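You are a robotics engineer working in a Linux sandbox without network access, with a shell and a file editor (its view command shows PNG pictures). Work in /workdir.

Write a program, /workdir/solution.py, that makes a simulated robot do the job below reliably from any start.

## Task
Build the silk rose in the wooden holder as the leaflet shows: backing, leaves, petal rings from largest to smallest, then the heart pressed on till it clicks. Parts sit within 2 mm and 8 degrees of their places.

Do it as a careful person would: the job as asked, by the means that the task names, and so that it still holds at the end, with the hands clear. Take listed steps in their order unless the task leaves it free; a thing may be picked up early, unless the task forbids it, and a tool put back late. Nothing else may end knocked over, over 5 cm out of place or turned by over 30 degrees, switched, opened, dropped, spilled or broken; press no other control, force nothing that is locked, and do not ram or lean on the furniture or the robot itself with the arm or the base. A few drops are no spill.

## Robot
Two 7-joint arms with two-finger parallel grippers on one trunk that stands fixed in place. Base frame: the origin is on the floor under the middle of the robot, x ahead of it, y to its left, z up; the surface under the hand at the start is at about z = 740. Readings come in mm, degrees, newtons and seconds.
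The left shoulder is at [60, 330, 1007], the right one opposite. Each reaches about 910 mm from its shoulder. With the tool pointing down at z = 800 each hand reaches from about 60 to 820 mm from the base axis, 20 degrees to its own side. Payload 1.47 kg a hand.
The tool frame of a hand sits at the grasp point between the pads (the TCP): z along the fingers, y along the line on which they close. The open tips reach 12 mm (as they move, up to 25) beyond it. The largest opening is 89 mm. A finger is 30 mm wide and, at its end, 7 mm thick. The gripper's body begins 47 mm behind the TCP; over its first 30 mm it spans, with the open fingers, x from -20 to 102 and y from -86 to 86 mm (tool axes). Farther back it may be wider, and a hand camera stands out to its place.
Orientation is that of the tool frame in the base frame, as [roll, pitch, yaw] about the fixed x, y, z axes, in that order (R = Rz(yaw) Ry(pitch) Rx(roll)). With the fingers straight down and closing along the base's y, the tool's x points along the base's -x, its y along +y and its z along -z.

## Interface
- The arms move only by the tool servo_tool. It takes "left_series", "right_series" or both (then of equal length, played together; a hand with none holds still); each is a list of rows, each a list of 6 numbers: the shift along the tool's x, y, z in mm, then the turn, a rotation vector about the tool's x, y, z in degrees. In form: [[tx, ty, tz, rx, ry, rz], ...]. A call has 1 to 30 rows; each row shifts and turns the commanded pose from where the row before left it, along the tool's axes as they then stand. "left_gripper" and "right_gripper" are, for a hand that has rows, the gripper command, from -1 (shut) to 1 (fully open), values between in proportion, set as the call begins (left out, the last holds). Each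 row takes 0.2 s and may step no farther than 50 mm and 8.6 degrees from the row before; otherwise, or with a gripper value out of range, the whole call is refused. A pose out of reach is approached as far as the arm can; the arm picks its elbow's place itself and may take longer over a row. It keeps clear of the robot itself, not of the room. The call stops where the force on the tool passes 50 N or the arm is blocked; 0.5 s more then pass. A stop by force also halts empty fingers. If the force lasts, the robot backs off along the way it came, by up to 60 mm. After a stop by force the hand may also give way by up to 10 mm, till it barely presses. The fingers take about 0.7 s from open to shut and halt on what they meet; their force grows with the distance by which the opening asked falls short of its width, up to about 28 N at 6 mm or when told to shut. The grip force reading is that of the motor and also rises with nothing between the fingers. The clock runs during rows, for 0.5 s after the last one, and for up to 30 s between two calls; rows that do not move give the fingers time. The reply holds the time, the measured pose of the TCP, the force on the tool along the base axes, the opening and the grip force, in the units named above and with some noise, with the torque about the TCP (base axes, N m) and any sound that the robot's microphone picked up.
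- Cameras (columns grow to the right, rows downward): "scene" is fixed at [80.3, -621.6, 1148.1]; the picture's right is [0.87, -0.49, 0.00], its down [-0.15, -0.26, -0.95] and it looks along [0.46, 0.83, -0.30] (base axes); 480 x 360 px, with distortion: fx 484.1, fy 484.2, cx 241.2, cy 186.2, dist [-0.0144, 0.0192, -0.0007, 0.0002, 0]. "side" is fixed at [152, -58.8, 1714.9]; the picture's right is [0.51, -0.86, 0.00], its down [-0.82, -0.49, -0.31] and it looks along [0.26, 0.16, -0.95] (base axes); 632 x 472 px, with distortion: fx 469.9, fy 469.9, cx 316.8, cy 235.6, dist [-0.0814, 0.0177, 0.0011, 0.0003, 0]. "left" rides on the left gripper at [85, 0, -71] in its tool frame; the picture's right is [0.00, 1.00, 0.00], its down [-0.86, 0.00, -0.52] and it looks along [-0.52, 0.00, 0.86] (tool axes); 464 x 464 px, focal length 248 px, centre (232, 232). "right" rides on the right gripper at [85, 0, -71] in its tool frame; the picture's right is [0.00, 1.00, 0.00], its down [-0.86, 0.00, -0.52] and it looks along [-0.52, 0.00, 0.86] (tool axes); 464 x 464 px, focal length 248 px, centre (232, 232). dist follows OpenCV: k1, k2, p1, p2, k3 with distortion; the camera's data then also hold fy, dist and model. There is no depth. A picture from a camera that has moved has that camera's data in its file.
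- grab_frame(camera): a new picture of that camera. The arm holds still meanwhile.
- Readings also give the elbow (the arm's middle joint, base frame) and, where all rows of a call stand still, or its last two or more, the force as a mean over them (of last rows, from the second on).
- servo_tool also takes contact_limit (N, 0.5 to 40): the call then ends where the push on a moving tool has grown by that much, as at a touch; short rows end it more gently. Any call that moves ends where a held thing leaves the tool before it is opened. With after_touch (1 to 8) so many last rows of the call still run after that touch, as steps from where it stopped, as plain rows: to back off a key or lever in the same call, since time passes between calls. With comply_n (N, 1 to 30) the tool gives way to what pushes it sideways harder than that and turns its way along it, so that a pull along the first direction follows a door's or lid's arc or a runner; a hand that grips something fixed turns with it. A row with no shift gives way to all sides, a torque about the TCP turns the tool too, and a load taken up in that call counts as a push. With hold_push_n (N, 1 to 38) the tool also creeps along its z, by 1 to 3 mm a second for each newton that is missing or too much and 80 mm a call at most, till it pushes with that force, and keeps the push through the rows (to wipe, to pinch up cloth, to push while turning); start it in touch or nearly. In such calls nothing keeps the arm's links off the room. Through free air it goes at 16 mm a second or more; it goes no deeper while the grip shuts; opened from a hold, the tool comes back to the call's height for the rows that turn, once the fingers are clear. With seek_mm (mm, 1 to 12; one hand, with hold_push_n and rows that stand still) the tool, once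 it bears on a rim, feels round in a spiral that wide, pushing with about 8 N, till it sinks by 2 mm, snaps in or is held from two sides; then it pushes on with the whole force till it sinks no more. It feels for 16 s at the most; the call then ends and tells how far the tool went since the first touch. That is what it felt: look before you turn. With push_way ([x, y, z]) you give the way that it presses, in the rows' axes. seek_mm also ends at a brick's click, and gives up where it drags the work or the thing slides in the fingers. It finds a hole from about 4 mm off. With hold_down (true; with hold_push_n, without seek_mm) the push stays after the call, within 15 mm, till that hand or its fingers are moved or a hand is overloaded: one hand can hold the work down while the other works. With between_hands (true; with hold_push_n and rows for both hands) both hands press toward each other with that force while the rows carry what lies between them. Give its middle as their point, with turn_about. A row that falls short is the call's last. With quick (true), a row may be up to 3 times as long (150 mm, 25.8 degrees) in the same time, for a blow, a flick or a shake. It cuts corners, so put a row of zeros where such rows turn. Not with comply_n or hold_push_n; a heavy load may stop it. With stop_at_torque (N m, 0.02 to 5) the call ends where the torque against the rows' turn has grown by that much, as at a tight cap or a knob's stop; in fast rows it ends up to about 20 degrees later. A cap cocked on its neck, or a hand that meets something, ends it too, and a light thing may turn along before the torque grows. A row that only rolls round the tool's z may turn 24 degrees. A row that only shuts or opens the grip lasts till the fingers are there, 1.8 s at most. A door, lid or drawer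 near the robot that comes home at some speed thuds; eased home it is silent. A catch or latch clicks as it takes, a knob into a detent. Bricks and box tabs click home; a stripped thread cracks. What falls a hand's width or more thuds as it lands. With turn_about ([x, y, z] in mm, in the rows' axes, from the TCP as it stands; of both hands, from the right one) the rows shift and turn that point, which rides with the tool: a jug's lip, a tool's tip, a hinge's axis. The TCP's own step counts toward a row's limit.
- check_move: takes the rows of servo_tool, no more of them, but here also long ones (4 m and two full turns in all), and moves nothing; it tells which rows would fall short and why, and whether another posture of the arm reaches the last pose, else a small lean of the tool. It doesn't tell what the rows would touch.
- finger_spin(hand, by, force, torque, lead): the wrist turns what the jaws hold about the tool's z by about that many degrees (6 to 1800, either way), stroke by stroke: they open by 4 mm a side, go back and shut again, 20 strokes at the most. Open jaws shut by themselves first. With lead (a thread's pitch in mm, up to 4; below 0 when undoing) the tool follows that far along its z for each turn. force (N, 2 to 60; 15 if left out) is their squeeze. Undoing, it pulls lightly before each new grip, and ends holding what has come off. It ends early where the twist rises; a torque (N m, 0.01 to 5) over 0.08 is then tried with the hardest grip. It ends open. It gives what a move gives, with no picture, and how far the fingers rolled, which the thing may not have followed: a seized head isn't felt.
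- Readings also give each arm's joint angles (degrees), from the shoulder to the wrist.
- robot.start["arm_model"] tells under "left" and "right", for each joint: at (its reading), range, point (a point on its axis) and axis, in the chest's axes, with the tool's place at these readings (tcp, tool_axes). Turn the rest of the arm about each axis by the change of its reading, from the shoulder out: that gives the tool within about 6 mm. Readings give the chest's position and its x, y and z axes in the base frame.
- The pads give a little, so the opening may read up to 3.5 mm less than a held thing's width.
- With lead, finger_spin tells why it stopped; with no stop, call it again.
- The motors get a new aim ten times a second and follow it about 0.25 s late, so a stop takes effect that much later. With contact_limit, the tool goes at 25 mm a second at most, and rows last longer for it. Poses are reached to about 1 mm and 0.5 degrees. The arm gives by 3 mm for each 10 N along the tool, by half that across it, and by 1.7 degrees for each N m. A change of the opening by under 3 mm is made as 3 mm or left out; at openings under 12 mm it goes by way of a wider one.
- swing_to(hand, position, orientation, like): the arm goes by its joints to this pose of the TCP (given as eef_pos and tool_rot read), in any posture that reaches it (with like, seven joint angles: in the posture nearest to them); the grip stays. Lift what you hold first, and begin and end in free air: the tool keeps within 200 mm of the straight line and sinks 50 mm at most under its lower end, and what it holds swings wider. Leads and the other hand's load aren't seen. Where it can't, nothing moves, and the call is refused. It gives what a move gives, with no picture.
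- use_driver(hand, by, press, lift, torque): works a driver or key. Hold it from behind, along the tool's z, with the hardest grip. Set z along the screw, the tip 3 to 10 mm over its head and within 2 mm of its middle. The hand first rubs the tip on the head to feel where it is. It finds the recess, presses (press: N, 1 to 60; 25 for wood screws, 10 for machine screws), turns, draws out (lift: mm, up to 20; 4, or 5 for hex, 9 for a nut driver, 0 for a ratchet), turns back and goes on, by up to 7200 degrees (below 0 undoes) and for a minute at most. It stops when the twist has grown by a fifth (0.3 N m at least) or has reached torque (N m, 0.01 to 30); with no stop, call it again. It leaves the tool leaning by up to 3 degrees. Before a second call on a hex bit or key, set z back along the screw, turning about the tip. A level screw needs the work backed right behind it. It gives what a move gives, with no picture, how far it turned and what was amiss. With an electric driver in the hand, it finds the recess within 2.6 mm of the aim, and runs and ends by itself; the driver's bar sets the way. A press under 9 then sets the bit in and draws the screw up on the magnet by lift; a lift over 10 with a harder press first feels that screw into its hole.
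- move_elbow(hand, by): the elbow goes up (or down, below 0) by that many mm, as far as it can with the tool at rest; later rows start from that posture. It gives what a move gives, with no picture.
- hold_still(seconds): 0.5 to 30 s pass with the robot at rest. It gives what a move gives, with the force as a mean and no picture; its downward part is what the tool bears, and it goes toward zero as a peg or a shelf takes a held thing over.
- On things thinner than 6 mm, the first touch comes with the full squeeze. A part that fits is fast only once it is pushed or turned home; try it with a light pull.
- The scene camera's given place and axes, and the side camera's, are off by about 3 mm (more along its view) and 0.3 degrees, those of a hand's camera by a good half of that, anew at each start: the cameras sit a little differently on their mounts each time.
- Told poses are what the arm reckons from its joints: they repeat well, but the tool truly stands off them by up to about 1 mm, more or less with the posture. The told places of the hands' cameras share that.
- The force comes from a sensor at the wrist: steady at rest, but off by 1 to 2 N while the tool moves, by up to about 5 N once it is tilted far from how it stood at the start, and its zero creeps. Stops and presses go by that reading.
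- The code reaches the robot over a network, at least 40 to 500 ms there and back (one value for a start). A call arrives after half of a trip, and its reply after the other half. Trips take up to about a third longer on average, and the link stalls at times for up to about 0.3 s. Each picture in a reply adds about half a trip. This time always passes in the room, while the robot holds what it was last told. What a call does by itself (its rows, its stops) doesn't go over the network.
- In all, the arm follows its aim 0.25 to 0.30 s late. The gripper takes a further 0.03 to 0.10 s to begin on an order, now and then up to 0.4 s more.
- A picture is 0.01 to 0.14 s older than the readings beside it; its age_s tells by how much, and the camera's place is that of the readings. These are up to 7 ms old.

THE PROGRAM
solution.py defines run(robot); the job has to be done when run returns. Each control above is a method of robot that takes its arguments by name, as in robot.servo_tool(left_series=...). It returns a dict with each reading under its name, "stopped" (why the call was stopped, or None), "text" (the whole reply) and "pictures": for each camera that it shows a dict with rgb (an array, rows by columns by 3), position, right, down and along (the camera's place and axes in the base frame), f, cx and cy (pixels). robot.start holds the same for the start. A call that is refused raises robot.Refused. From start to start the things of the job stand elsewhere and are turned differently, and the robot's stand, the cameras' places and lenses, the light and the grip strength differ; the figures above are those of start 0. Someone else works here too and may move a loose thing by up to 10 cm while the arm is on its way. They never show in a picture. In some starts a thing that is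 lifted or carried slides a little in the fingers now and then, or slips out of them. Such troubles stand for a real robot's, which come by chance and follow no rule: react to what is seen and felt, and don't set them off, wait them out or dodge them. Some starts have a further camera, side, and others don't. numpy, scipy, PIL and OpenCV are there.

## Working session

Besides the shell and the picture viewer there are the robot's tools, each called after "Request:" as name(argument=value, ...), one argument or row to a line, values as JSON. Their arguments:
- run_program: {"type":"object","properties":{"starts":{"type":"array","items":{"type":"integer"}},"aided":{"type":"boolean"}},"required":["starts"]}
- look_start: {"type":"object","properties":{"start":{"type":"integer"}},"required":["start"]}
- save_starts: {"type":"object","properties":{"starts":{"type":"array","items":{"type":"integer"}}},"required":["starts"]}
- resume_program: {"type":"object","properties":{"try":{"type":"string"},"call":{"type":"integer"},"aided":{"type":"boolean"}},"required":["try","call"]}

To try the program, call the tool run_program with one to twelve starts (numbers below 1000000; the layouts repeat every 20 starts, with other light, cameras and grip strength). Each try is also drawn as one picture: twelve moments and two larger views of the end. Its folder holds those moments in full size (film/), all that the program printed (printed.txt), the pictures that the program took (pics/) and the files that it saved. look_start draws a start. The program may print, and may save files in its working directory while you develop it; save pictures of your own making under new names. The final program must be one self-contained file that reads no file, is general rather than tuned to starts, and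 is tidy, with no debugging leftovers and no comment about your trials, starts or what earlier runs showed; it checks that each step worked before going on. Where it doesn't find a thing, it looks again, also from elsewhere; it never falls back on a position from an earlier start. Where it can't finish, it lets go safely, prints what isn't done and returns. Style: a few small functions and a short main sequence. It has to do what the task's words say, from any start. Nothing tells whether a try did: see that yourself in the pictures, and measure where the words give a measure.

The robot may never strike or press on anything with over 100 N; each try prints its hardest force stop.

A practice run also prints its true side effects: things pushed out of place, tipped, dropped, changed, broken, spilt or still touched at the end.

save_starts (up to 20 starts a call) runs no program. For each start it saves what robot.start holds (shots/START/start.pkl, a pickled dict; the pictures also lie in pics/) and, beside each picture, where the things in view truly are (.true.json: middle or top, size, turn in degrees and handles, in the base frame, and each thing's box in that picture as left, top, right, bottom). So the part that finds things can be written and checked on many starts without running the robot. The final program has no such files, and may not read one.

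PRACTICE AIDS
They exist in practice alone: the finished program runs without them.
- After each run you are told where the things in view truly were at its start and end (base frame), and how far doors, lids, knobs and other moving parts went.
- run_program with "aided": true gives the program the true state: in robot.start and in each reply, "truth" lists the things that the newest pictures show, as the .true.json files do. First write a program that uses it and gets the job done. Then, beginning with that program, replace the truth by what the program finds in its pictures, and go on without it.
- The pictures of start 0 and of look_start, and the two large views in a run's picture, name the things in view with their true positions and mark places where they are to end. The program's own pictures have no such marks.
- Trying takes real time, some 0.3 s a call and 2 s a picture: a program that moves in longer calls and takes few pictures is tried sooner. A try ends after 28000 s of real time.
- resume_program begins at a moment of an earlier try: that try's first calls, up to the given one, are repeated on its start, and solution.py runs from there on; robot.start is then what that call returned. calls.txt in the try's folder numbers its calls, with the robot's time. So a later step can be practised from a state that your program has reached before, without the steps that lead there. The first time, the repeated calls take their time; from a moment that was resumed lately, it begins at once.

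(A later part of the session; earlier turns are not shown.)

```bash
cd /workdir && cat src/c_hand.py src/d_bench.py
```

```text
# ---------------------------------------------------------------- the hands

def fingertips(opening):
    """How far the fingertips reach beyond the TCP; they swing on links of 55 mm."""
    return np.sqrt(55 ** 2 - (opening / 2 - 9) ** 2) - 30


class Hand:
    def __init__(self, robot, side):
        self.robot, self.side, self.sign = robot, side, 1 if side == "left" else -1
        self.shoulder = np.array([60, 330 * self.sign])
        self.gain, self.mount = 1.0, np.zeros(3)  # corrections to the camera's colours and place
        self.load, self.heard_click = None, False
        self.read(robot.start)
        view = self.view(robot.start)
        below = [[(*self.pose[:2, 3] + (x, y), TABLE) for x in range(-40, 40, 4)] for y in range(-120, 120, 4)]
        self.gain = WOOD / np.median(view.sample(view.project(below)), axis=(0, 1))
        self.first_view = self.view(robot.start)

    def read(self, reply):
        self.pose = shift(*reply[self.side + "_eef_pos"])
        self.pose[:3, :3] = Rotation.from_euler("xyz", reply[self.side + "_tool_rot"], degrees=True).as_matrix()
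        self.opening, self.joints = reply[self.side + "_opening"], reply[self.side + "_joint angles"]
        self.heard_click |= any(sound in str(reply.get("heard")) for sound in ("snap", "click"))
        self.reply = reply  # DEV
        return reply.get("stopped")

    def view(self, reply):
        picture = reply["pictures"][self.side]
        camera = shift(*picture["position"] + self.pose[:3, :3] @ self.mount)
        camera[:3, :3] = np.c_[picture["right"], picture["down"], picture["along"]]
        return View((picture["rgb"] * self.gain).astype(np.float32), camera, picture["f"],
                    np.array([picture["cx"], picture["cy"]]) - 0.5)

    def look(self):
        return self.view(self.robot.grab_frame(camera=self.side))

    def distance(self, position):
        return norm(position[:2] - self.shoulder)

    def heading(self, pose):
        """Where the camera faces, counted without a jump over the range that the wrist can turn."""
        return self.sign * ((self.sign * (bearing(pose[:, 1]) - 90) + 50) % 360 - 50)

    def between(self, start, goal, step):
        swing = self.heading(goal) - self.heading(start)
        rest, way = rotvec(inv(turn(z=swing) @ start) @ goal), (goal - start)[:3, 3]
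        count = int(max(norm(way) / step, (abs(swing) + norm(rest)) / 8)) + 1
        return [placed(turn(z=swing * t) @ start @ turn(*rest * t), start[:3, 3] + way * t)
                for t in np.arange(1, count + 1) / count]

    def servo(self, rows, opening=None, **options):
        """Plays the rows; gives why they were stopped, or None."""
        if opening is not None:
            options[self.side + "_gripper"] = min(2 * float(opening) / WIDE - 1, 1)
        for first in range(0, len(rows), 30):
            series = np.array(rows[first:first + 30], float).tolist()
            stopped = self.read(self.robot.servo_tool(**{self.side + "_series": series}, **options))
            if stopped:
                return stopped
        return None

    def move(self, *goals, step=35, **options):
        """Goes straight from pose to pose; gives why it was stopped, or None."""
        poses = [self.pose]
        for goal in goals:
            poses += self.between(poses[-1], goal, step)
        return self.servo([[*d[:3, 3], *rotvec(d)] for d in inv(poses[:-1]) @ poses[1:]], **options)

    def at(self, goal):
        error = inv(self.pose) @ goal
        return norm(error[:3, 3]) < 6 and norm(rotvec(error)) < 4

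    def go(self, *goals, **options):
        """A move that has to arrive."""
        stopped = self.move(*goals, **options)
        if stopped or not self.at(goals[-1]):
            LOG("short", PS(inv(self.pose) @ goals[-1]), goals[-1][:3, 3], self.heading(goals[-1]), self.joints)  # DEV
            raise Retry(f"the {self.side} hand did not arrive: {stopped or 'out of reach'}")

    def settle(self, goal, within=0.4):
        """Goes to the pose and trims what the arm is off by sideways."""
        self.go(goal)
        for _ in range(8):
            error = inv(self.pose) @ goal
            if norm((goal - self.pose)[:2, 3]) < within and norm(rotvec(error)) < 0.7:
                break
            self.servo([0.7 * np.r_[error[:3, 3], rotvec(error)]])

    def swing(self, goal):
        """Goes to the pose by the joints, into an easy posture."""
        angles = Rotation.from_matrix(goal[:3, :3]).as_euler("xyz", degrees=True)
        self.read(self.robot.swing_to(hand=self.side, position=goal[:3, 3].tolist(), orientation=angles.tolist(),
                                      like=[15, -20, -10, 135, -5, 60, -90]))

    def grip(self, opening):
        self.servo(np.zeros((4, 6)), opening)

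    def unwind(self):
        """A wrist that starts at the far end of its range turns its camera outward the long way round."""
        if self.joints[6] > 90:
            self.servo([[0, 0, 0, 0, 0, 18 * self.sign]] * 15)

    def raise_elbow(self):
        """The elbow sags as the wrist turns to and fro, which costs reach."""
        for _ in range(3):
            if abs(self.joints[2]) > 45:
                self.read(self.robot.move_elbow(hand=self.side, by=150))
                LOG("elbow", self.side, self.joints, level=2)  # DEV

    def reaches(self, tool):
        wrist, heading = apply(tool, (0, 0, -247)), self.sign * self.heading(tool)
        outward = self.sign * bearing(wrist[:2] - self.shoulder)
        nearest, widest = (190, 250) if tilt(tool) > 160 else (300, 205)
        return (30 + max(outward, 0) <= heading <= widest + min(outward + 25, 0)
                and nearest < self.distance(wrist) < 690 and wrist[0] > 190)

    def holds(self):
        return self.load is not None and abs(self.opening - self.load.width) < min(8, self.load.width / 2)


@dataclass
class Grip:
    tool: np.ndarray
    width: float
    room: float = 0.0  # between the gripper and the nearest other thing

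    @property
    def opening(self):
        return min(self.width + 12, WIDE)


@dataclass
class Load:
    part: Part
    pose: np.ndarray  # in the tool frame
    width: float


def room(grip, obstacles):
    """The distance from the open gripper, taken as a few boxes, to the nearest obstacle point."""
    x, y, z = apply(inv(grip.tool), obstacles).T
    points, gap, tip = np.c_[x, abs(y), z], grip.opening / 2, fingertips(grip.width)
    boxes = [((-15, grip.width / 2, tip - 12), (15, gap + 7, tip)),  # fingertips
             ((-16, 0, tip - 38), (16, gap + 14, tip - 12)),         # fingers
             ((-20, 0, -47), (20, max(55, gap + 42), tip - 38)),     # their links
             ((-38, 0, -150), (38, 70, -55)),                        # body
             ((20, -20, -130), (108, 20, -52)),                      # camera
             ((-55, -55, -310), (55, 55, -150))]                     # wrist
    return min(np.maximum(low - points, points - high).max(1).min() for low, high in np.array(boxes))


def grip_at(part, pose, orientation, tips):
    """The grip with the fingertips at that place, centred on what lies between the pads."""
    tool = placed(orientation, tips)
    x, y, z = apply(inv(tool) @ pose, solid(part)).T
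    between = y[(abs(x) < 15) & (z < 0)]
    width = min(np.ptp(between) + 1, WIDE)
    return Grip(tool @ shift(y=(between.min() + between.max()) / 2, z=-fingertips(width)), width)


def grips_from_above(part, pose):
    if tilt(pose) > 30:
        middle = shift(*apply(pose, part.middle)[:2])
        tools = [middle @ pointing(bearing(pose[:, 2]) + angle) for angle in range(0, 360, 90 if part is HEART else 180)]
        return [grip_at(part, pose, tool, apply(tool, (aside, 0, -TABLE - height)))
                for height in (3, 7) for aside in (0, -8, 8) for tool in tools]
    if part is LEAVES:
        frames = [pose @ turn(z=120 * k) for k in range(3)]
        return [grip_at(part, pose, pointing(bearing(leaf[:, 0])), apply(leaf, (32, 0, part.grip))) for leaf in frames]
    first, step = {1: (0, 30), 3: (30, 60), 4: (45, 90), 5: (18, 36)}[part.fold]  # a pad across two petals
    return [grip_at(part, pose, pointing(bearing(pose[:, 0]) + angle), apply(pose, (0, 0, part.grip)))
            for angle in range(first, 360, step)]


def grips_to_right(part, pose):
    """Slanting grips on a lying part that keep the pads off the table before and after a quarter turn."""
    waist, grips = apply(pose, (0, 0, 0 if part is BACKING else min(part.grip, 17.5))), []
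    for heading in [bearing(pose[:, 2])] if tilt(pose) < 165 else range(0, 360, 30):
        for tool in (pointing(heading, -55), pointing(heading + 180, 35)):
            edge = tool[:3, 0] * np.sign(tool[2, 0])
            grips.append(grip_at(part, pose, tool, waist + edge * max(0, 15 - (waist[2] - TABLE - 2) / edge[2])))
    return grips


# ---------------------------------------------------------------- the bench

class Bench:
    """What is known of the table, and the moves across it."""

    def __init__(self, robot):
        self.robot, self.hands = robot, [Hand(robot, "left"), Hand(robot, "right")]
        self.holder = shift(*np.mean([hand.pose[:2, 3] for hand in self.hands], axis=0), TABLE)  # till it is seen
        self.loose, self.built = {}, []
        self.leaflet, self.spots = np.zeros((0, 3)), np.zeros((0, 3))

    @property
    def centre(self):
        return self.holder[:2, 3]

    @property
    def clicked(self):
        return any(hand.heard_click for hand in self.hands)

    def seat(self, part):
        return self.holder @ shift(z=RECESS + part.seat) @ turn(z=part.phase)

    def rose(self, parts):
        return together({part: self.seat(part) for part in parts})

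    def obstacles(self, but, built=None):
        others = together({HOLDER: self.holder, **{p: pose for p, pose in self.loose.items() if p is not but}})
        return np.vstack([self.leaflet, self.rose(built or self.built)[::15], others[::15]])

    def find(self, views, parts, hints=()):
        return identify([view.without(self.rose(self.built)) for view in views], parts, hints)

    def route(self, hand, goal, level=TRAVEL):
        """Up to that level, across in front of the leaflet with the fingers down, and to the goal."""
        def aloft(pose):
            return placed(pose, (*pose[:2, 3], max(pose[2, 3], level)))

        def in_front(pose):
            return placed(pointing(hand.heading(pose)), (min(pose[0, 3], front), *aloft(pose)[1:3, 3]))

        front = self.leaflet[:, 0].min(initial=np.inf) - 60
        return aloft(hand.pose), in_front(hand.pose), in_front(goal), aloft(goal), goal

    def park(self, hand):
        goal = shift(400, self.centre[1] + 430 * hand.sign, TABLE + 200) @ pointing(90 * hand.sign)
        if norm((goal - hand.pose)[:3, 3]) > 20:
            stopped = hand.move(*self.route(hand, goal))
            if not stopped and (not hand.at(goal) or hand.joints[5] < 0):  # the arm is stuck or its wrist has flipped
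                LOG("swing", hand.side, hand.joints)  # DEV
                hand.swing(goal)
            if not hand.at(goal):
                raise Retry(f"the {hand.side} hand did not get out of the way")
            hand.raise_elbow()

    def travel(self, hand, goal, level=TRAVEL, **options):
        self.park(self.hands[hand is self.hands[0]])
        hand.go(*self.route(hand, goal, level), **options)
        hand.raise_elbow()

    def carry(self, hand, goal):
        """Takes the load to the goal no higher than it has to, so that it can't fall far."""
        def clear(level):
            route = self.route(hand, goal, level)
            poses = [pose for leg in zip(route[:3], route[1:]) for pose in hand.between(*leg, 10)]
            swept = np.vstack([apply(pose @ hand.load.pose, solid(hand.load.part)[::40]) for pose in poses])
            return (swept[:, 2].min() > TABLE + 12 and cKDTree(obstacles).query(swept, distance_upper_bound=20)[0].min() > 15
                    and all(room(Grip(pose, hand.opening), obstacles) > 15 for pose in poses))

        obstacles = self.obstacles(hand.load.part)
        LOG("  level", next(filter(clear, np.arange(TABLE + 40, TRAVEL, 15)), TRAVEL) - TABLE, level=2)  # DEV
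        self.travel(hand, goal, next(filter(clear, np.arange(TABLE + 40, TRAVEL, 15)), TRAVEL), step=25)

    def overviews(self):
        """Gives a growing list of views of the whole table."""
        views = []
        for ahead, height in ((-20, 340), (110, 400), (-120, 400)):
            for hand in self.hands:
                for aside in (80, 350):
                    eye = shift(self.centre[0] + ahead, self.centre[1] + aside * hand.sign, TABLE + height)
                    self.travel(hand, eye @ pointing(90 * hand.sign, -20) @ shift(*-CAMERA), opening=WIDE)
                    views.append(hand.look())
            yield views

    def survey(self):
        """Finds the loose parts, the leaflet and the table's edge; looks from more places if a part is missing."""
        wanted = [part for part in KIT if part not in self.built]
        for views in self.overviews():
            self.loose = self.find(views, wanted)
            self.leaflet, self.spots = find_leaflet(views, self.holder), table_spots(views, self.holder)
            LOG("survey", [(p.name[:8], at[:2, 3], round(tilt(at)), round(SCORES[p], 2).item()) for p, at in self.loose.items()], level=2)  # DEV
            LOG("survey", "missing", [p.name for p in wanted if p not in self.loose], "low %.2f" % min([SCORES[p] for p in self.loose], default=0), "leaflet", self.leaflet[[0, 39]].ravel() if len(self.leaflet) else None, len(self.spots))  # DEV
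            if len(self.loose) == len(wanted):
                return

    def free_spots(self, part, near):
        """Places on the table with room round them, the handiest first."""
        gaps = cKDTree(self.obstacles(part, KIT)[:, :2]).query(self.spots[:, :2])[0] - part.radius
        return self.spots[np.argsort(norm(self.spots[:, :2] - near[:2], axis=1) + 30 * np.maximum(45 - gaps, 0))]

    def hand_for(self, part):
        """The nearer hand, minding that it should reach the holder too."""
        if part not in self.loose:
            raise Retry(f"the {part.name} was not found")
        return min(self.hands, key=lambda hand: hand.distance(self.loose[part][:3, 3])
                   + 400 * (hand.distance(self.holder[:3, 3]) > REACH))

    def ranked(self, hand, part, grips, built=None):
        """The grips that the hand reaches, the roomiest and handiest first."""
        obstacles = self.obstacles(part, built)
        grips = [Grip(g.tool, g.width, room(g, obstacles)) for g in grips if hand.reaches(g.tool)]
        return sorted(grips, key=lambda g: abs(abs(hand.heading(g.tool)) - 110) / 50 + g.width / 4 - min(g.room, 12))
```

```bash
cd /workdir && cat src/e_steps.py src/z_dev.py dev/drops.py
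```

```text
# ---------------------------------------------------------------- the steps

def find_holder(bench):
    for hand in bench.hands:
        hand.unwind()
    for views in chain([[hand.first_view for hand in bench.hands]], bench.overviews()):
        for view in views:
            for pose in identify([view], [HOLDER]).values():
                bench.holder = shift(*pose[:2, 3], TABLE)
                LOG("holder", PS(bench.holder), SCORES[HOLDER], [h.joints for h in bench.hands])  # DEV
                return
    raise Retry("the holder was not found")


def calibrate(bench, hand):
    """Finds where the camera sits on the hand, from views of the holder with the wrist turned."""
    holder, shots = bench.holder, []
    for heading, ahead in ((90, 60), (45, 0), (135, 0), (225, 0)):
        goal = holder @ shift(z=85) @ pointing(heading * hand.sign) @ shift(x=-ahead)
        hand.go(goal) if shots else bench.travel(hand, goal)
        shots.append((hand.look(), hand.pose[:3, :3]))
    for reach in (10, 8, 6, 4, 3, 2, 2):
        rows = []
        for view, axes in shots:
            points, normals, gaps, _ = edges(view, HOLDER, holder, reach)
            slope = pull(view, points, normals)
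            rows.append(np.c_[slope[:, :2], -slope @ axes, gaps] / np.hypot(1, 2 * gaps / reach)[:, None])
        step = np.linalg.lstsq(np.vstack(rows)[:, :5], np.vstack(rows)[:, 5], rcond=None)[0]
        holder, hand.mount = shift(*step[:2]) @ holder, hand.mount + step[2:]
        for view, axes in shots:
            view.camera[:3, 3] += axes @ step[2:]
    views = [view for view, _ in shots]
    if match(views, HOLDER, holder) < 0.4:
        hand.mount = np.zeros(3)
        raise Retry("the holder was not seen well enough")
    bench.holder = square_to_tabs(views, holder)
    LOG("cal", hand.side, hand.mount, PS(bench.holder), "%.2f" % match(views, HOLDER, holder))  # DEV


def inspect(bench, hand, part):
    """Looks at a loose part closely from two sides."""
    middle = apply(bench.loose[part], part.middle)
    grips = bench.ranked(hand, part, grips_from_above(BACKING, shift(*middle)))
    if not grips:
        raise Retry(f"the {part.name} is out of reach")
    across = [g for g in grips if abs(hand.heading(g.tool) - hand.heading(grips[0].tool)) > 80]
    views = []
    for grip in across[:1] + grips[:1]:
        bench.travel(hand, placed(grip.tool, (*grip.tool[:2, 3], TRAVEL)), opening=WIDE)
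        views.append(hand.look())
    near = [p for p, at in bench.loose.items() if norm((at - bench.loose[part])[:2, 3]) < 120]
    found = bench.find(views, near, [(part.colour, middle, 2 * part.radius)])
    if part not in found:
        raise Retry(f"the {part.name} is no longer where it was")
    LOG(part.name, PS(found[part]), "%.2f" % SCORES[part], "moved %.0f" % norm((found[part] - bench.loose[part])[:2, 3]), TR(part))  # DEV
    bench.loose.update(found)


def confirm(hand, part, pose):
    if vacated(hand.look(), part, pose):
        raise Retry(f"the {part.name} has moved")


def take(bench, hand, part, grips):
    """Takes the part with the best of the grips and lifts it off the table."""
    pose, grips = bench.loose[part], bench.ranked(hand, part, grips)
    if not grips or grips[0].room < -2:
        raise Retry(f"there is no room to grip the {part.name}")
    grip = grips[0]
    bench.travel(hand, placed(grip.tool, (*grip.tool[:2, 3], TRAVEL)), opening=grip.opening)
    hand.settle(shift(z=25) @ grip.tool, within=0.8)
    confirm(hand, part, pose)
    if hand.move(grip.tool, step=5, contact_limit=4) and (hand.pose - grip.tool)[2, 3] > 3:
        raise Retry(f"the fingers met something on the way to the {part.name}")
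    confirm(hand, part, pose)
    hand.load = Load(part, inv(hand.pose) @ pose, grip.width)
    hand.grip(0)
    LOG("  grip", hand.side, "head %.0f room %.0f width %.1f" % (hand.heading(grip.tool), grip.room, grip.width), hand.opening)  # DEV
    if not hand.holds():
        release(hand)
        raise Retry(f"the fingers missed the {part.name}")
    hand.load.width = hand.opening
    del bench.loose[part]
    lift_clear(bench, hand)


def lift_clear(bench, hand):
    """Lifts the load off the table; one that lies under the rose is first drawn out from there."""
    def clear(tool):
        load = apply(tool @ hand.load.pose, hand.load.part.points[::40])
        return overhead.query(load[:, :2])[0].min() > 5 and room(Grip(tool, hand.opening), fixed) > 0

    fixed = np.vstack([bench.holder[:3, 3], bench.rose(bench.built)[::15], bench.leaflet])
    overhead, outward = cKDTree(fixed[:, :2]), bearing(hand.pose[:2, 3] - bench.centre)
    tools = [shift(*polar(r, np.radians(outward + angle), 0)) @ hand.pose
             for r in range(0, 80, 10) for angle in (0, 30, -30, 60, -60, 90, -90)]
    tool = next(filter(clear, tools), tools[0])
    if tool is not tools[0]:
        LOG("  draw", (tool - hand.pose)[:2, 3])  # DEV
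        hand.go(shift(z=4) @ hand.pose, shift(z=4) @ tool, step=10)
    hand.go(shift(z=20) @ tool, step=10)


def release(hand, by=10):
    """Opens the fingers a little and draws them straight up."""
    hand.load = None
    hand.grip(hand.opening + by)
    hand.move(shift(z=30) @ hand.pose, step=15)


def watch_load(hand):
    """Sees how the part sits in the fingers; gives the view."""
    view, load = hand.look(), hand.load
    pose = fit([view], load.part, hand.pose @ load.pose, (5, 3, 3, 5, 5, 30), (10, 10, 8, 6, 4, 4, 3, 3, 2, 2))
    LOG("  held", PS(inv(hand.pose @ load.pose) @ pose), "%.2f" % match([view], load.part, pose), hand.opening, PS(pose), TR(load.part))  # DEV
    if not hand.holds() or match([view], load.part, pose) < 0.3:
        raise Retry(f"the {load.part.name} has slipped")
    load.pose = inv(hand.pose) @ pose
    return view


def lay_down(bench, hand, near, orientations, next_grips=None):
    """Sets the load on the table, with the tool turned one of those ways, where it and a next grip have room."""
    part, held = hand.load.part, hand.load.pose
    obstacles, best = bench.obstacles(part), Grip(None, 0)
    for spot, way in product(bench.free_spots(part, near), orientations):
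        grip = Grip(resting(part, spot, way @ held) @ inv(held), hand.opening)
        if best.room < 15 and hand.reaches(grip.tool):
            grip.room = room(grip, obstacles)
            if next_grips:
                later = [room(g, obstacles) - 8 for g in next_grips(part, grip.tool @ held) if hand.reaches(g.tool)]
                grip.room = min(grip.room, max(later, default=0))
            best = max(best, grip, key=lambda grip: grip.room)
    if best.tool is None:
        raise Retry(f"there is no room to put the {part.name} down")
    bench.carry(hand, shift(z=20) @ best.tool)
    hand.move(shift(z=-4) @ best.tool, step=2, contact_limit=3)
    LOG("  laid", PS(hand.pose @ held), "head %.0f room %.0f" % (hand.heading(best.tool), best.room), (hand.pose - best.tool)[2, 3].round(1))  # DEV
    bench.loose[part] = hand.pose @ held
    release(hand)


def clear_away(bench, part):
    """Moves a part aside if the growing rose would cover it or keep the fingers from it."""
    hand = bench.hand_for(part)
    pose = bench.loose[part]
    gap = cKDTree(bench.rose(KIT)[::15, :2]).query(apply(pose, part.points[::15])[:, :2])[0].min()
    grips = bench.ranked(hand, part, grips_from_above(part, pose), KIT)
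    if gap < 12 or gap < 60 and grips and grips[0].room < 8:
        LOG("clear away", part.name, round(gap))  # DEV
        inspect(bench, hand, part)
        take(bench, hand, part, grips_from_above(part, bench.loose[part]))
        lay_down(bench, hand, pose[:3, 3], [hand.pose])


def stand_up(bench, hand, part):
    """Stands a lying part on its foot; where the arm can't get at it so, lays it more handily."""
    pose = bench.loose[part]
    grips = [grip for grip in bench.ranked(hand, part, grips_to_right(part, pose)) if grip.room > 7]
    take(bench, hand, part, grips or grips_from_above(part, pose))
    lean = min(range(-58, 39), key=lambda lean: tilt(pointing(0, lean) @ hand.load.pose)) if grips else 0
    ways = [pointing(hand.sign * heading, lean) for heading in ((110, 60, 160) if grips else (130, 80, 180, 40, 230))]
    lay_down(bench, hand, pose[:3, 3], ways, None if grips else grips_to_right)


def fetch(bench, part):
    """Gives a hand that holds the part upright and reaches the holder."""
    for _ in range(6):
        hand = bench.hand_for(part)
        inspect(bench, hand, part)
        if tilt(bench.loose[part]) > 30:
            stand_up(bench, hand, part)
            continue
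        take(bench, hand, part, grips_from_above(part, bench.loose[part]))
        if hand.distance(bench.holder[:3, 3]) < REACH:
            return hand
        lay_down(bench, hand, apply(bench.holder, (-150, 0, 0)), [hand.pose])
    raise Retry(f"the {part.name} does not stay upright")


def aim(bench, hand):
    """The tool pose that has the load in its place, from one picture of both the load and the holder."""
    part = hand.load.part
    count = part.fold if part.fold > 1 else 12
    seat = min((bench.seat(part) @ turn(z=360 * k / count) for k in range(count)),
               key=lambda seat: abs(hand.heading(seat @ inv(hand.load.pose)) - 110 * hand.sign))
    over = pointing(hand.heading(seat @ inv(hand.load.pose)))
    bench.carry(hand, shift(*seat[:2, 3], TRAVEL) @ over @ shift(x=-CAMERA[0] - 20 * (part is LEAVES)))
    view = watch_load(hand)
    if part is BACKING:
        seat[:2, 3] = fit([view], HOLDER, bench.holder, (3, 3, 0.01, 0.01, 0.01, 0.01))[:2, 3]
    else:
        seat[:2, 3] = find_post(view, apply(bench.holder, (0, 0, RECESS + POST)))[:2]
    LOG("  aim", (seat - bench.holder)[:2, 3])  # DEV
    tool = seat @ inv(hand.load.pose)
    if tilt(tool) < 170:
        raise Retry(f"the {part.name} sits askew in the fingers")
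    return tool


def lower(hand, tool, spread):
    """Lowers the load at the aim, then round about it; tells whether it has gone in."""
    entry = 3 if hand.load.part is BACKING else POST - hand.load.part.seat  # where a miss would stop it
    for x, y, z in [(0, 0, entry + 4), *polar(spread, np.radians([0, 180, 60, 240, 120, 300]), entry + 4)]:
        hand.settle(shift(x, y, z) @ tool)
        hand.move(shift(z=-z) @ hand.pose, step=2, contact_limit=3)
        LOG("  lowered", (hand.pose - tool)[:3, 3], "entry", entry, hand.reply[hand.side + "_force"])  # DEV
        if not hand.holds():
            raise Retry(f"the {hand.load.part.name} has slipped")
        if (hand.pose - tool)[2, 3] < max(entry / 2, entry - 4):
            return True
    return False


def check_seat(bench, hand, part):
    """Sees from above that the part is on the post; gives its seat and how far it is turned from it."""
    bench.travel(hand, shift(*bench.centre, TRAVEL) @ pointing(hand.heading(hand.pose)) @ shift(x=-CAMERA[0]))
    view, seat = hand.look(), bench.seat(part)
    LOG("    after", TR(part))  # DEV
    seat[:2, 3] = find_post(view, apply(bench.holder, (0, 0, RECESS + POST)))[:2]
    return seat, find_rim(view, part, seat)


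def turn_back(bench, hand, part, seat, angle, height):
    """Pinches the petal tips of a ring that has spun on the post, with the TCP at that height, and turns it back."""
    pose = seat @ turn(z=angle)
    ways = [pointing(bearing(pose[:, 1]) + 360 * k / part.fold) for k in range(part.fold)]
    grip = min((grip_at(part, pose, way, apply(pose, (0, 0, part.grip))) for way in ways),
               key=lambda grip: abs(hand.heading(grip.tool) - 130 * hand.sign))
    pinch = placed(grip.tool, (*grip.tool[:2, 3], height))
    bench.travel(hand, shift(z=10) @ pinch, opening=grip.width + 7)
    hand.settle(shift(z=6) @ pinch)
    hand.move(pinch, step=2, contact_limit=4)
    LOG("  turn back", angle, "%.1f" % grip.width, hand.opening, (hand.pose - pinch)[:3, 3], hand.reply[hand.side + "_force"])  # DEV
    hand.grip(grip.width - 2)
    LOG("  turn back", hand.opening, (hand.pose - pinch)[:3, 3], hand.reply[hand.side + "_force"], hand.reply[hand.side + "_finger_force"])  # DEV
    hand.move(shift(z=2.5) @ hand.pose)
    hand.move(seat @ inv(pose) @ hand.pose)
    release(hand)


def set_on(bench, hand):
    """Brings the load into the recess or over the post and lets go; gives the TCP's height there."""
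    for spread in (1.2, 1.8, 2.6):
        tool = aim(bench, hand)
        hand.go(placed(tool, (*tool[:2, 3], TRAVEL)))
        if lower(hand, tool, spread):
            hand.look(); LOG("   ", TR(hand.load.part))  # DEV
            height = hand.pose[2, 3]
            hand.move(shift(z=0.5) @ hand.pose)
            hand.grip(hand.opening + 3.2)  # the pads still guide it as it drops
            release(hand, 6)
            return height
    raise Retry(f"the {hand.load.part.name} does not go into its place")


def mount(bench, part):
    if part in bench.loose:
        hand = fetch(bench, part)
        height = set_on(bench, hand)
    else:  # it may have slipped into its place
        hand, height = min(bench.hands, key=lambda hand: hand.distance(bench.centre)), None
    if part is HEART:
        press_heart(bench, hand)
    else:
        seat, angle = check_seat(bench, hand, part)
        for _ in range(3):
            if height and part in RINGS[:4] and abs(angle) > 5:  # the smaller rings lie too deep for the pads
                turn_back(bench, hand, part, seat, angle, height)
                seat, angle = check_seat(bench, hand, part)
    bench.built.append(part)


def press_heart(bench, hand):
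    """Presses ever harder till the heart clicks, and undoes the arm's sideways give as it goes."""
    top = bench.seat(HEART) @ shift(z=33 + fingertips(0)) @ pointing(110 * hand.sign)
    bench.travel(hand, shift(z=20) @ top, opening=0)
    hand.settle(shift(z=20) @ top)
    hand.move(shift(z=-25) @ hand.pose, step=1, contact_limit=2)
    touch = hand.pose
    if abs(touch[2, 3] - top[2, 3]) > 4:
        raise Retry("the heart does not stand on the post")
    for force in range(5, 39, 3):
        rows = [[*(inv(hand.pose) @ touch)[:2, 3], 0, 0, 0, 0], *np.zeros((4, 6))]
        hand.servo(rows, hold_push_n=force, hold_down=True)
        if bench.clicked:
            break
    LOG("pressed", force, (touch - top)[:3, 3], (hand.pose - top)[:3, 3])  # DEV
    hand.move(shift(z=30) @ hand.pose, step=10)
    if not bench.clicked:
        raise Retry("the heart has not clicked")


def free_hands(bench):
    """Puts down what is held and takes both hands up and aside."""
    for hand in bench.hands:
        if hand.load and hand.opening > 2:
            lay_down(bench, hand, hand.pose[:3, 3], [hand.pose])
        hand.load = None
    for hand in bench.hands:
        bench.park(hand)


def persist(step, bench, *args):
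    """Does the step; after any trouble it looks the table over and begins the step anew."""
    for attempt in range(8):
        try:
            if attempt:
                free_hands(bench)
                bench.survey()
            if not attempt: SAVE(bench)  # DEV
            step(bench, *args)
            return True
        except (Retry, bench.robot.Refused) as trouble:
            print(f"{step.__name__}: {trouble}")
            LOG("RETRY", step.__name__, trouble)  # DEV
    return False


def run(robot):
    robot = Spy(robot)  # DEV
    bench = Bench(robot)
    built = (persist(find_holder, bench)
             and all(persist(calibrate, bench, hand) for hand in bench.hands)
             and persist(Bench.survey, bench)
             and all(persist(clear_away, bench, part) for part in RINGS + [HEART])
             and all(persist(mount, bench, part) for part in KIT))
    if not built:
        print("Not done:", ", ".join(part.name for part in KIT if part not in bench.built))
    if not persist(free_hands, bench):
        print("Not done: taking the hands clear")
    LOG("DONE", built)  # DEV
SCORES = {}  # DEV
LEVEL = 1  # DEV
TRUTH = {}  # DEV
import sys; OUT = sys.stdout  # DEV
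def LOG(*a, level=1):  # DEV
    if level <= LEVEL: print("[%d]" % Spy.n, *a, file=OUT, flush=True)  # DEV
np.set_printoptions(suppress=True, precision=1, linewidth=200)  # DEV
class Spy:  # DEV
    n = 0  # DEV
    def __init__(s, r): s.r, s.start, s.Refused = r, r.start, r.Refused; globals()["OUT"] = open("log.txt", "w")  # DEV
    def __getattr__(s, name):  # DEV
        def call(**kw):  # DEV
            Spy.n += 1  # DEV
            rep = getattr(s.r, name)(**kw)  # DEV
            for t in rep.get("truth") or []: TRUTH[t["name"]] = (t["centre"], t["yaw"], t["tilt"], t["foot_top_z"])  # DEV
            extra = [l for l in rep["text"].split("\n") if not l.startswith(("time", "left", "right", "chest", "taken"))]  # DEV
            extra = [e[:110] for e in extra if "as much as was asked" not in e]  # DEV
            if extra: LOG("   !", extra)  # DEV
            return rep  # DEV
        return call  # DEV
def TR(p): return [v for k, v in TRUTH.items() if k == p.name or k.endswith(" " + p.name)]  # DEV
def PS(T): return "%s yaw %.1f tilt %.1f" % (T[:3, 3], bearing(T[:, 0]), tilt(T))  # DEV
def SAVE(bench):  # DEV
    import pickle  # DEV
    pickle.dump(dict(holder=bench.holder, centre=bench.centre, leaflet=bench.leaflet, spots=bench.spots, loose={p.name: a for p, a in bench.loose.items()}, built=[p.name for p in bench.built], hands=[(h.gain, h.mount) for h in bench.hands]), open("state_%d.pkl" % Spy.n, "wb"))  # DEV
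import random
class Spy(Spy):
    def __getattr__(s, name):
        plain = super().__getattr__(name)
        if name != "servo_tool": return plain
        def call(**kw):
            side = "left" if "left_series" in kw else "right"
            hand = HANDS.get(side); rows = kw[side + "_series"]
            if hand and hand.load and hand.holds() and hand.load.part not in DROPPED and len(rows) >= 4 and "contact_limit" not in kw and np.abs(np.array(rows)[:, :2]).sum() > 40 and RNG.random() < 0.5:
                k = max(RNG.randint(2, len(rows)), RNG.randint(2, len(rows))); DROPPED.append(hand.load.part)
                rep = plain(**{side + "_series": rows[:k]})
                plain(**{side + "_series": [[0] * 6] * 2, side + "_gripper": min(1, 2 * (hand.opening + 30) / 89 - 1)})
                rep = dict(plain(**{side + "_series": [[0] * 6] * 3, side + "_gripper": -1}))
                LOG("DROP", hand.load.part.name, rep[side + "_eef_pos"], rep[side + "_opening"])
                rep["stopped"] = "dropped"
                return rep
            return plain(**kw)
        return call
HANDS, DROPPED, RNG = {}, [], random.Random()
_init = Hand.__init__
def init(self, robot, side):
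    _init(self, robot, side); HANDS[side] = self; RNG.seed(int(robot.start["pictures"]["left"]["rgb"].sum()))
Hand.__init__ = init
```

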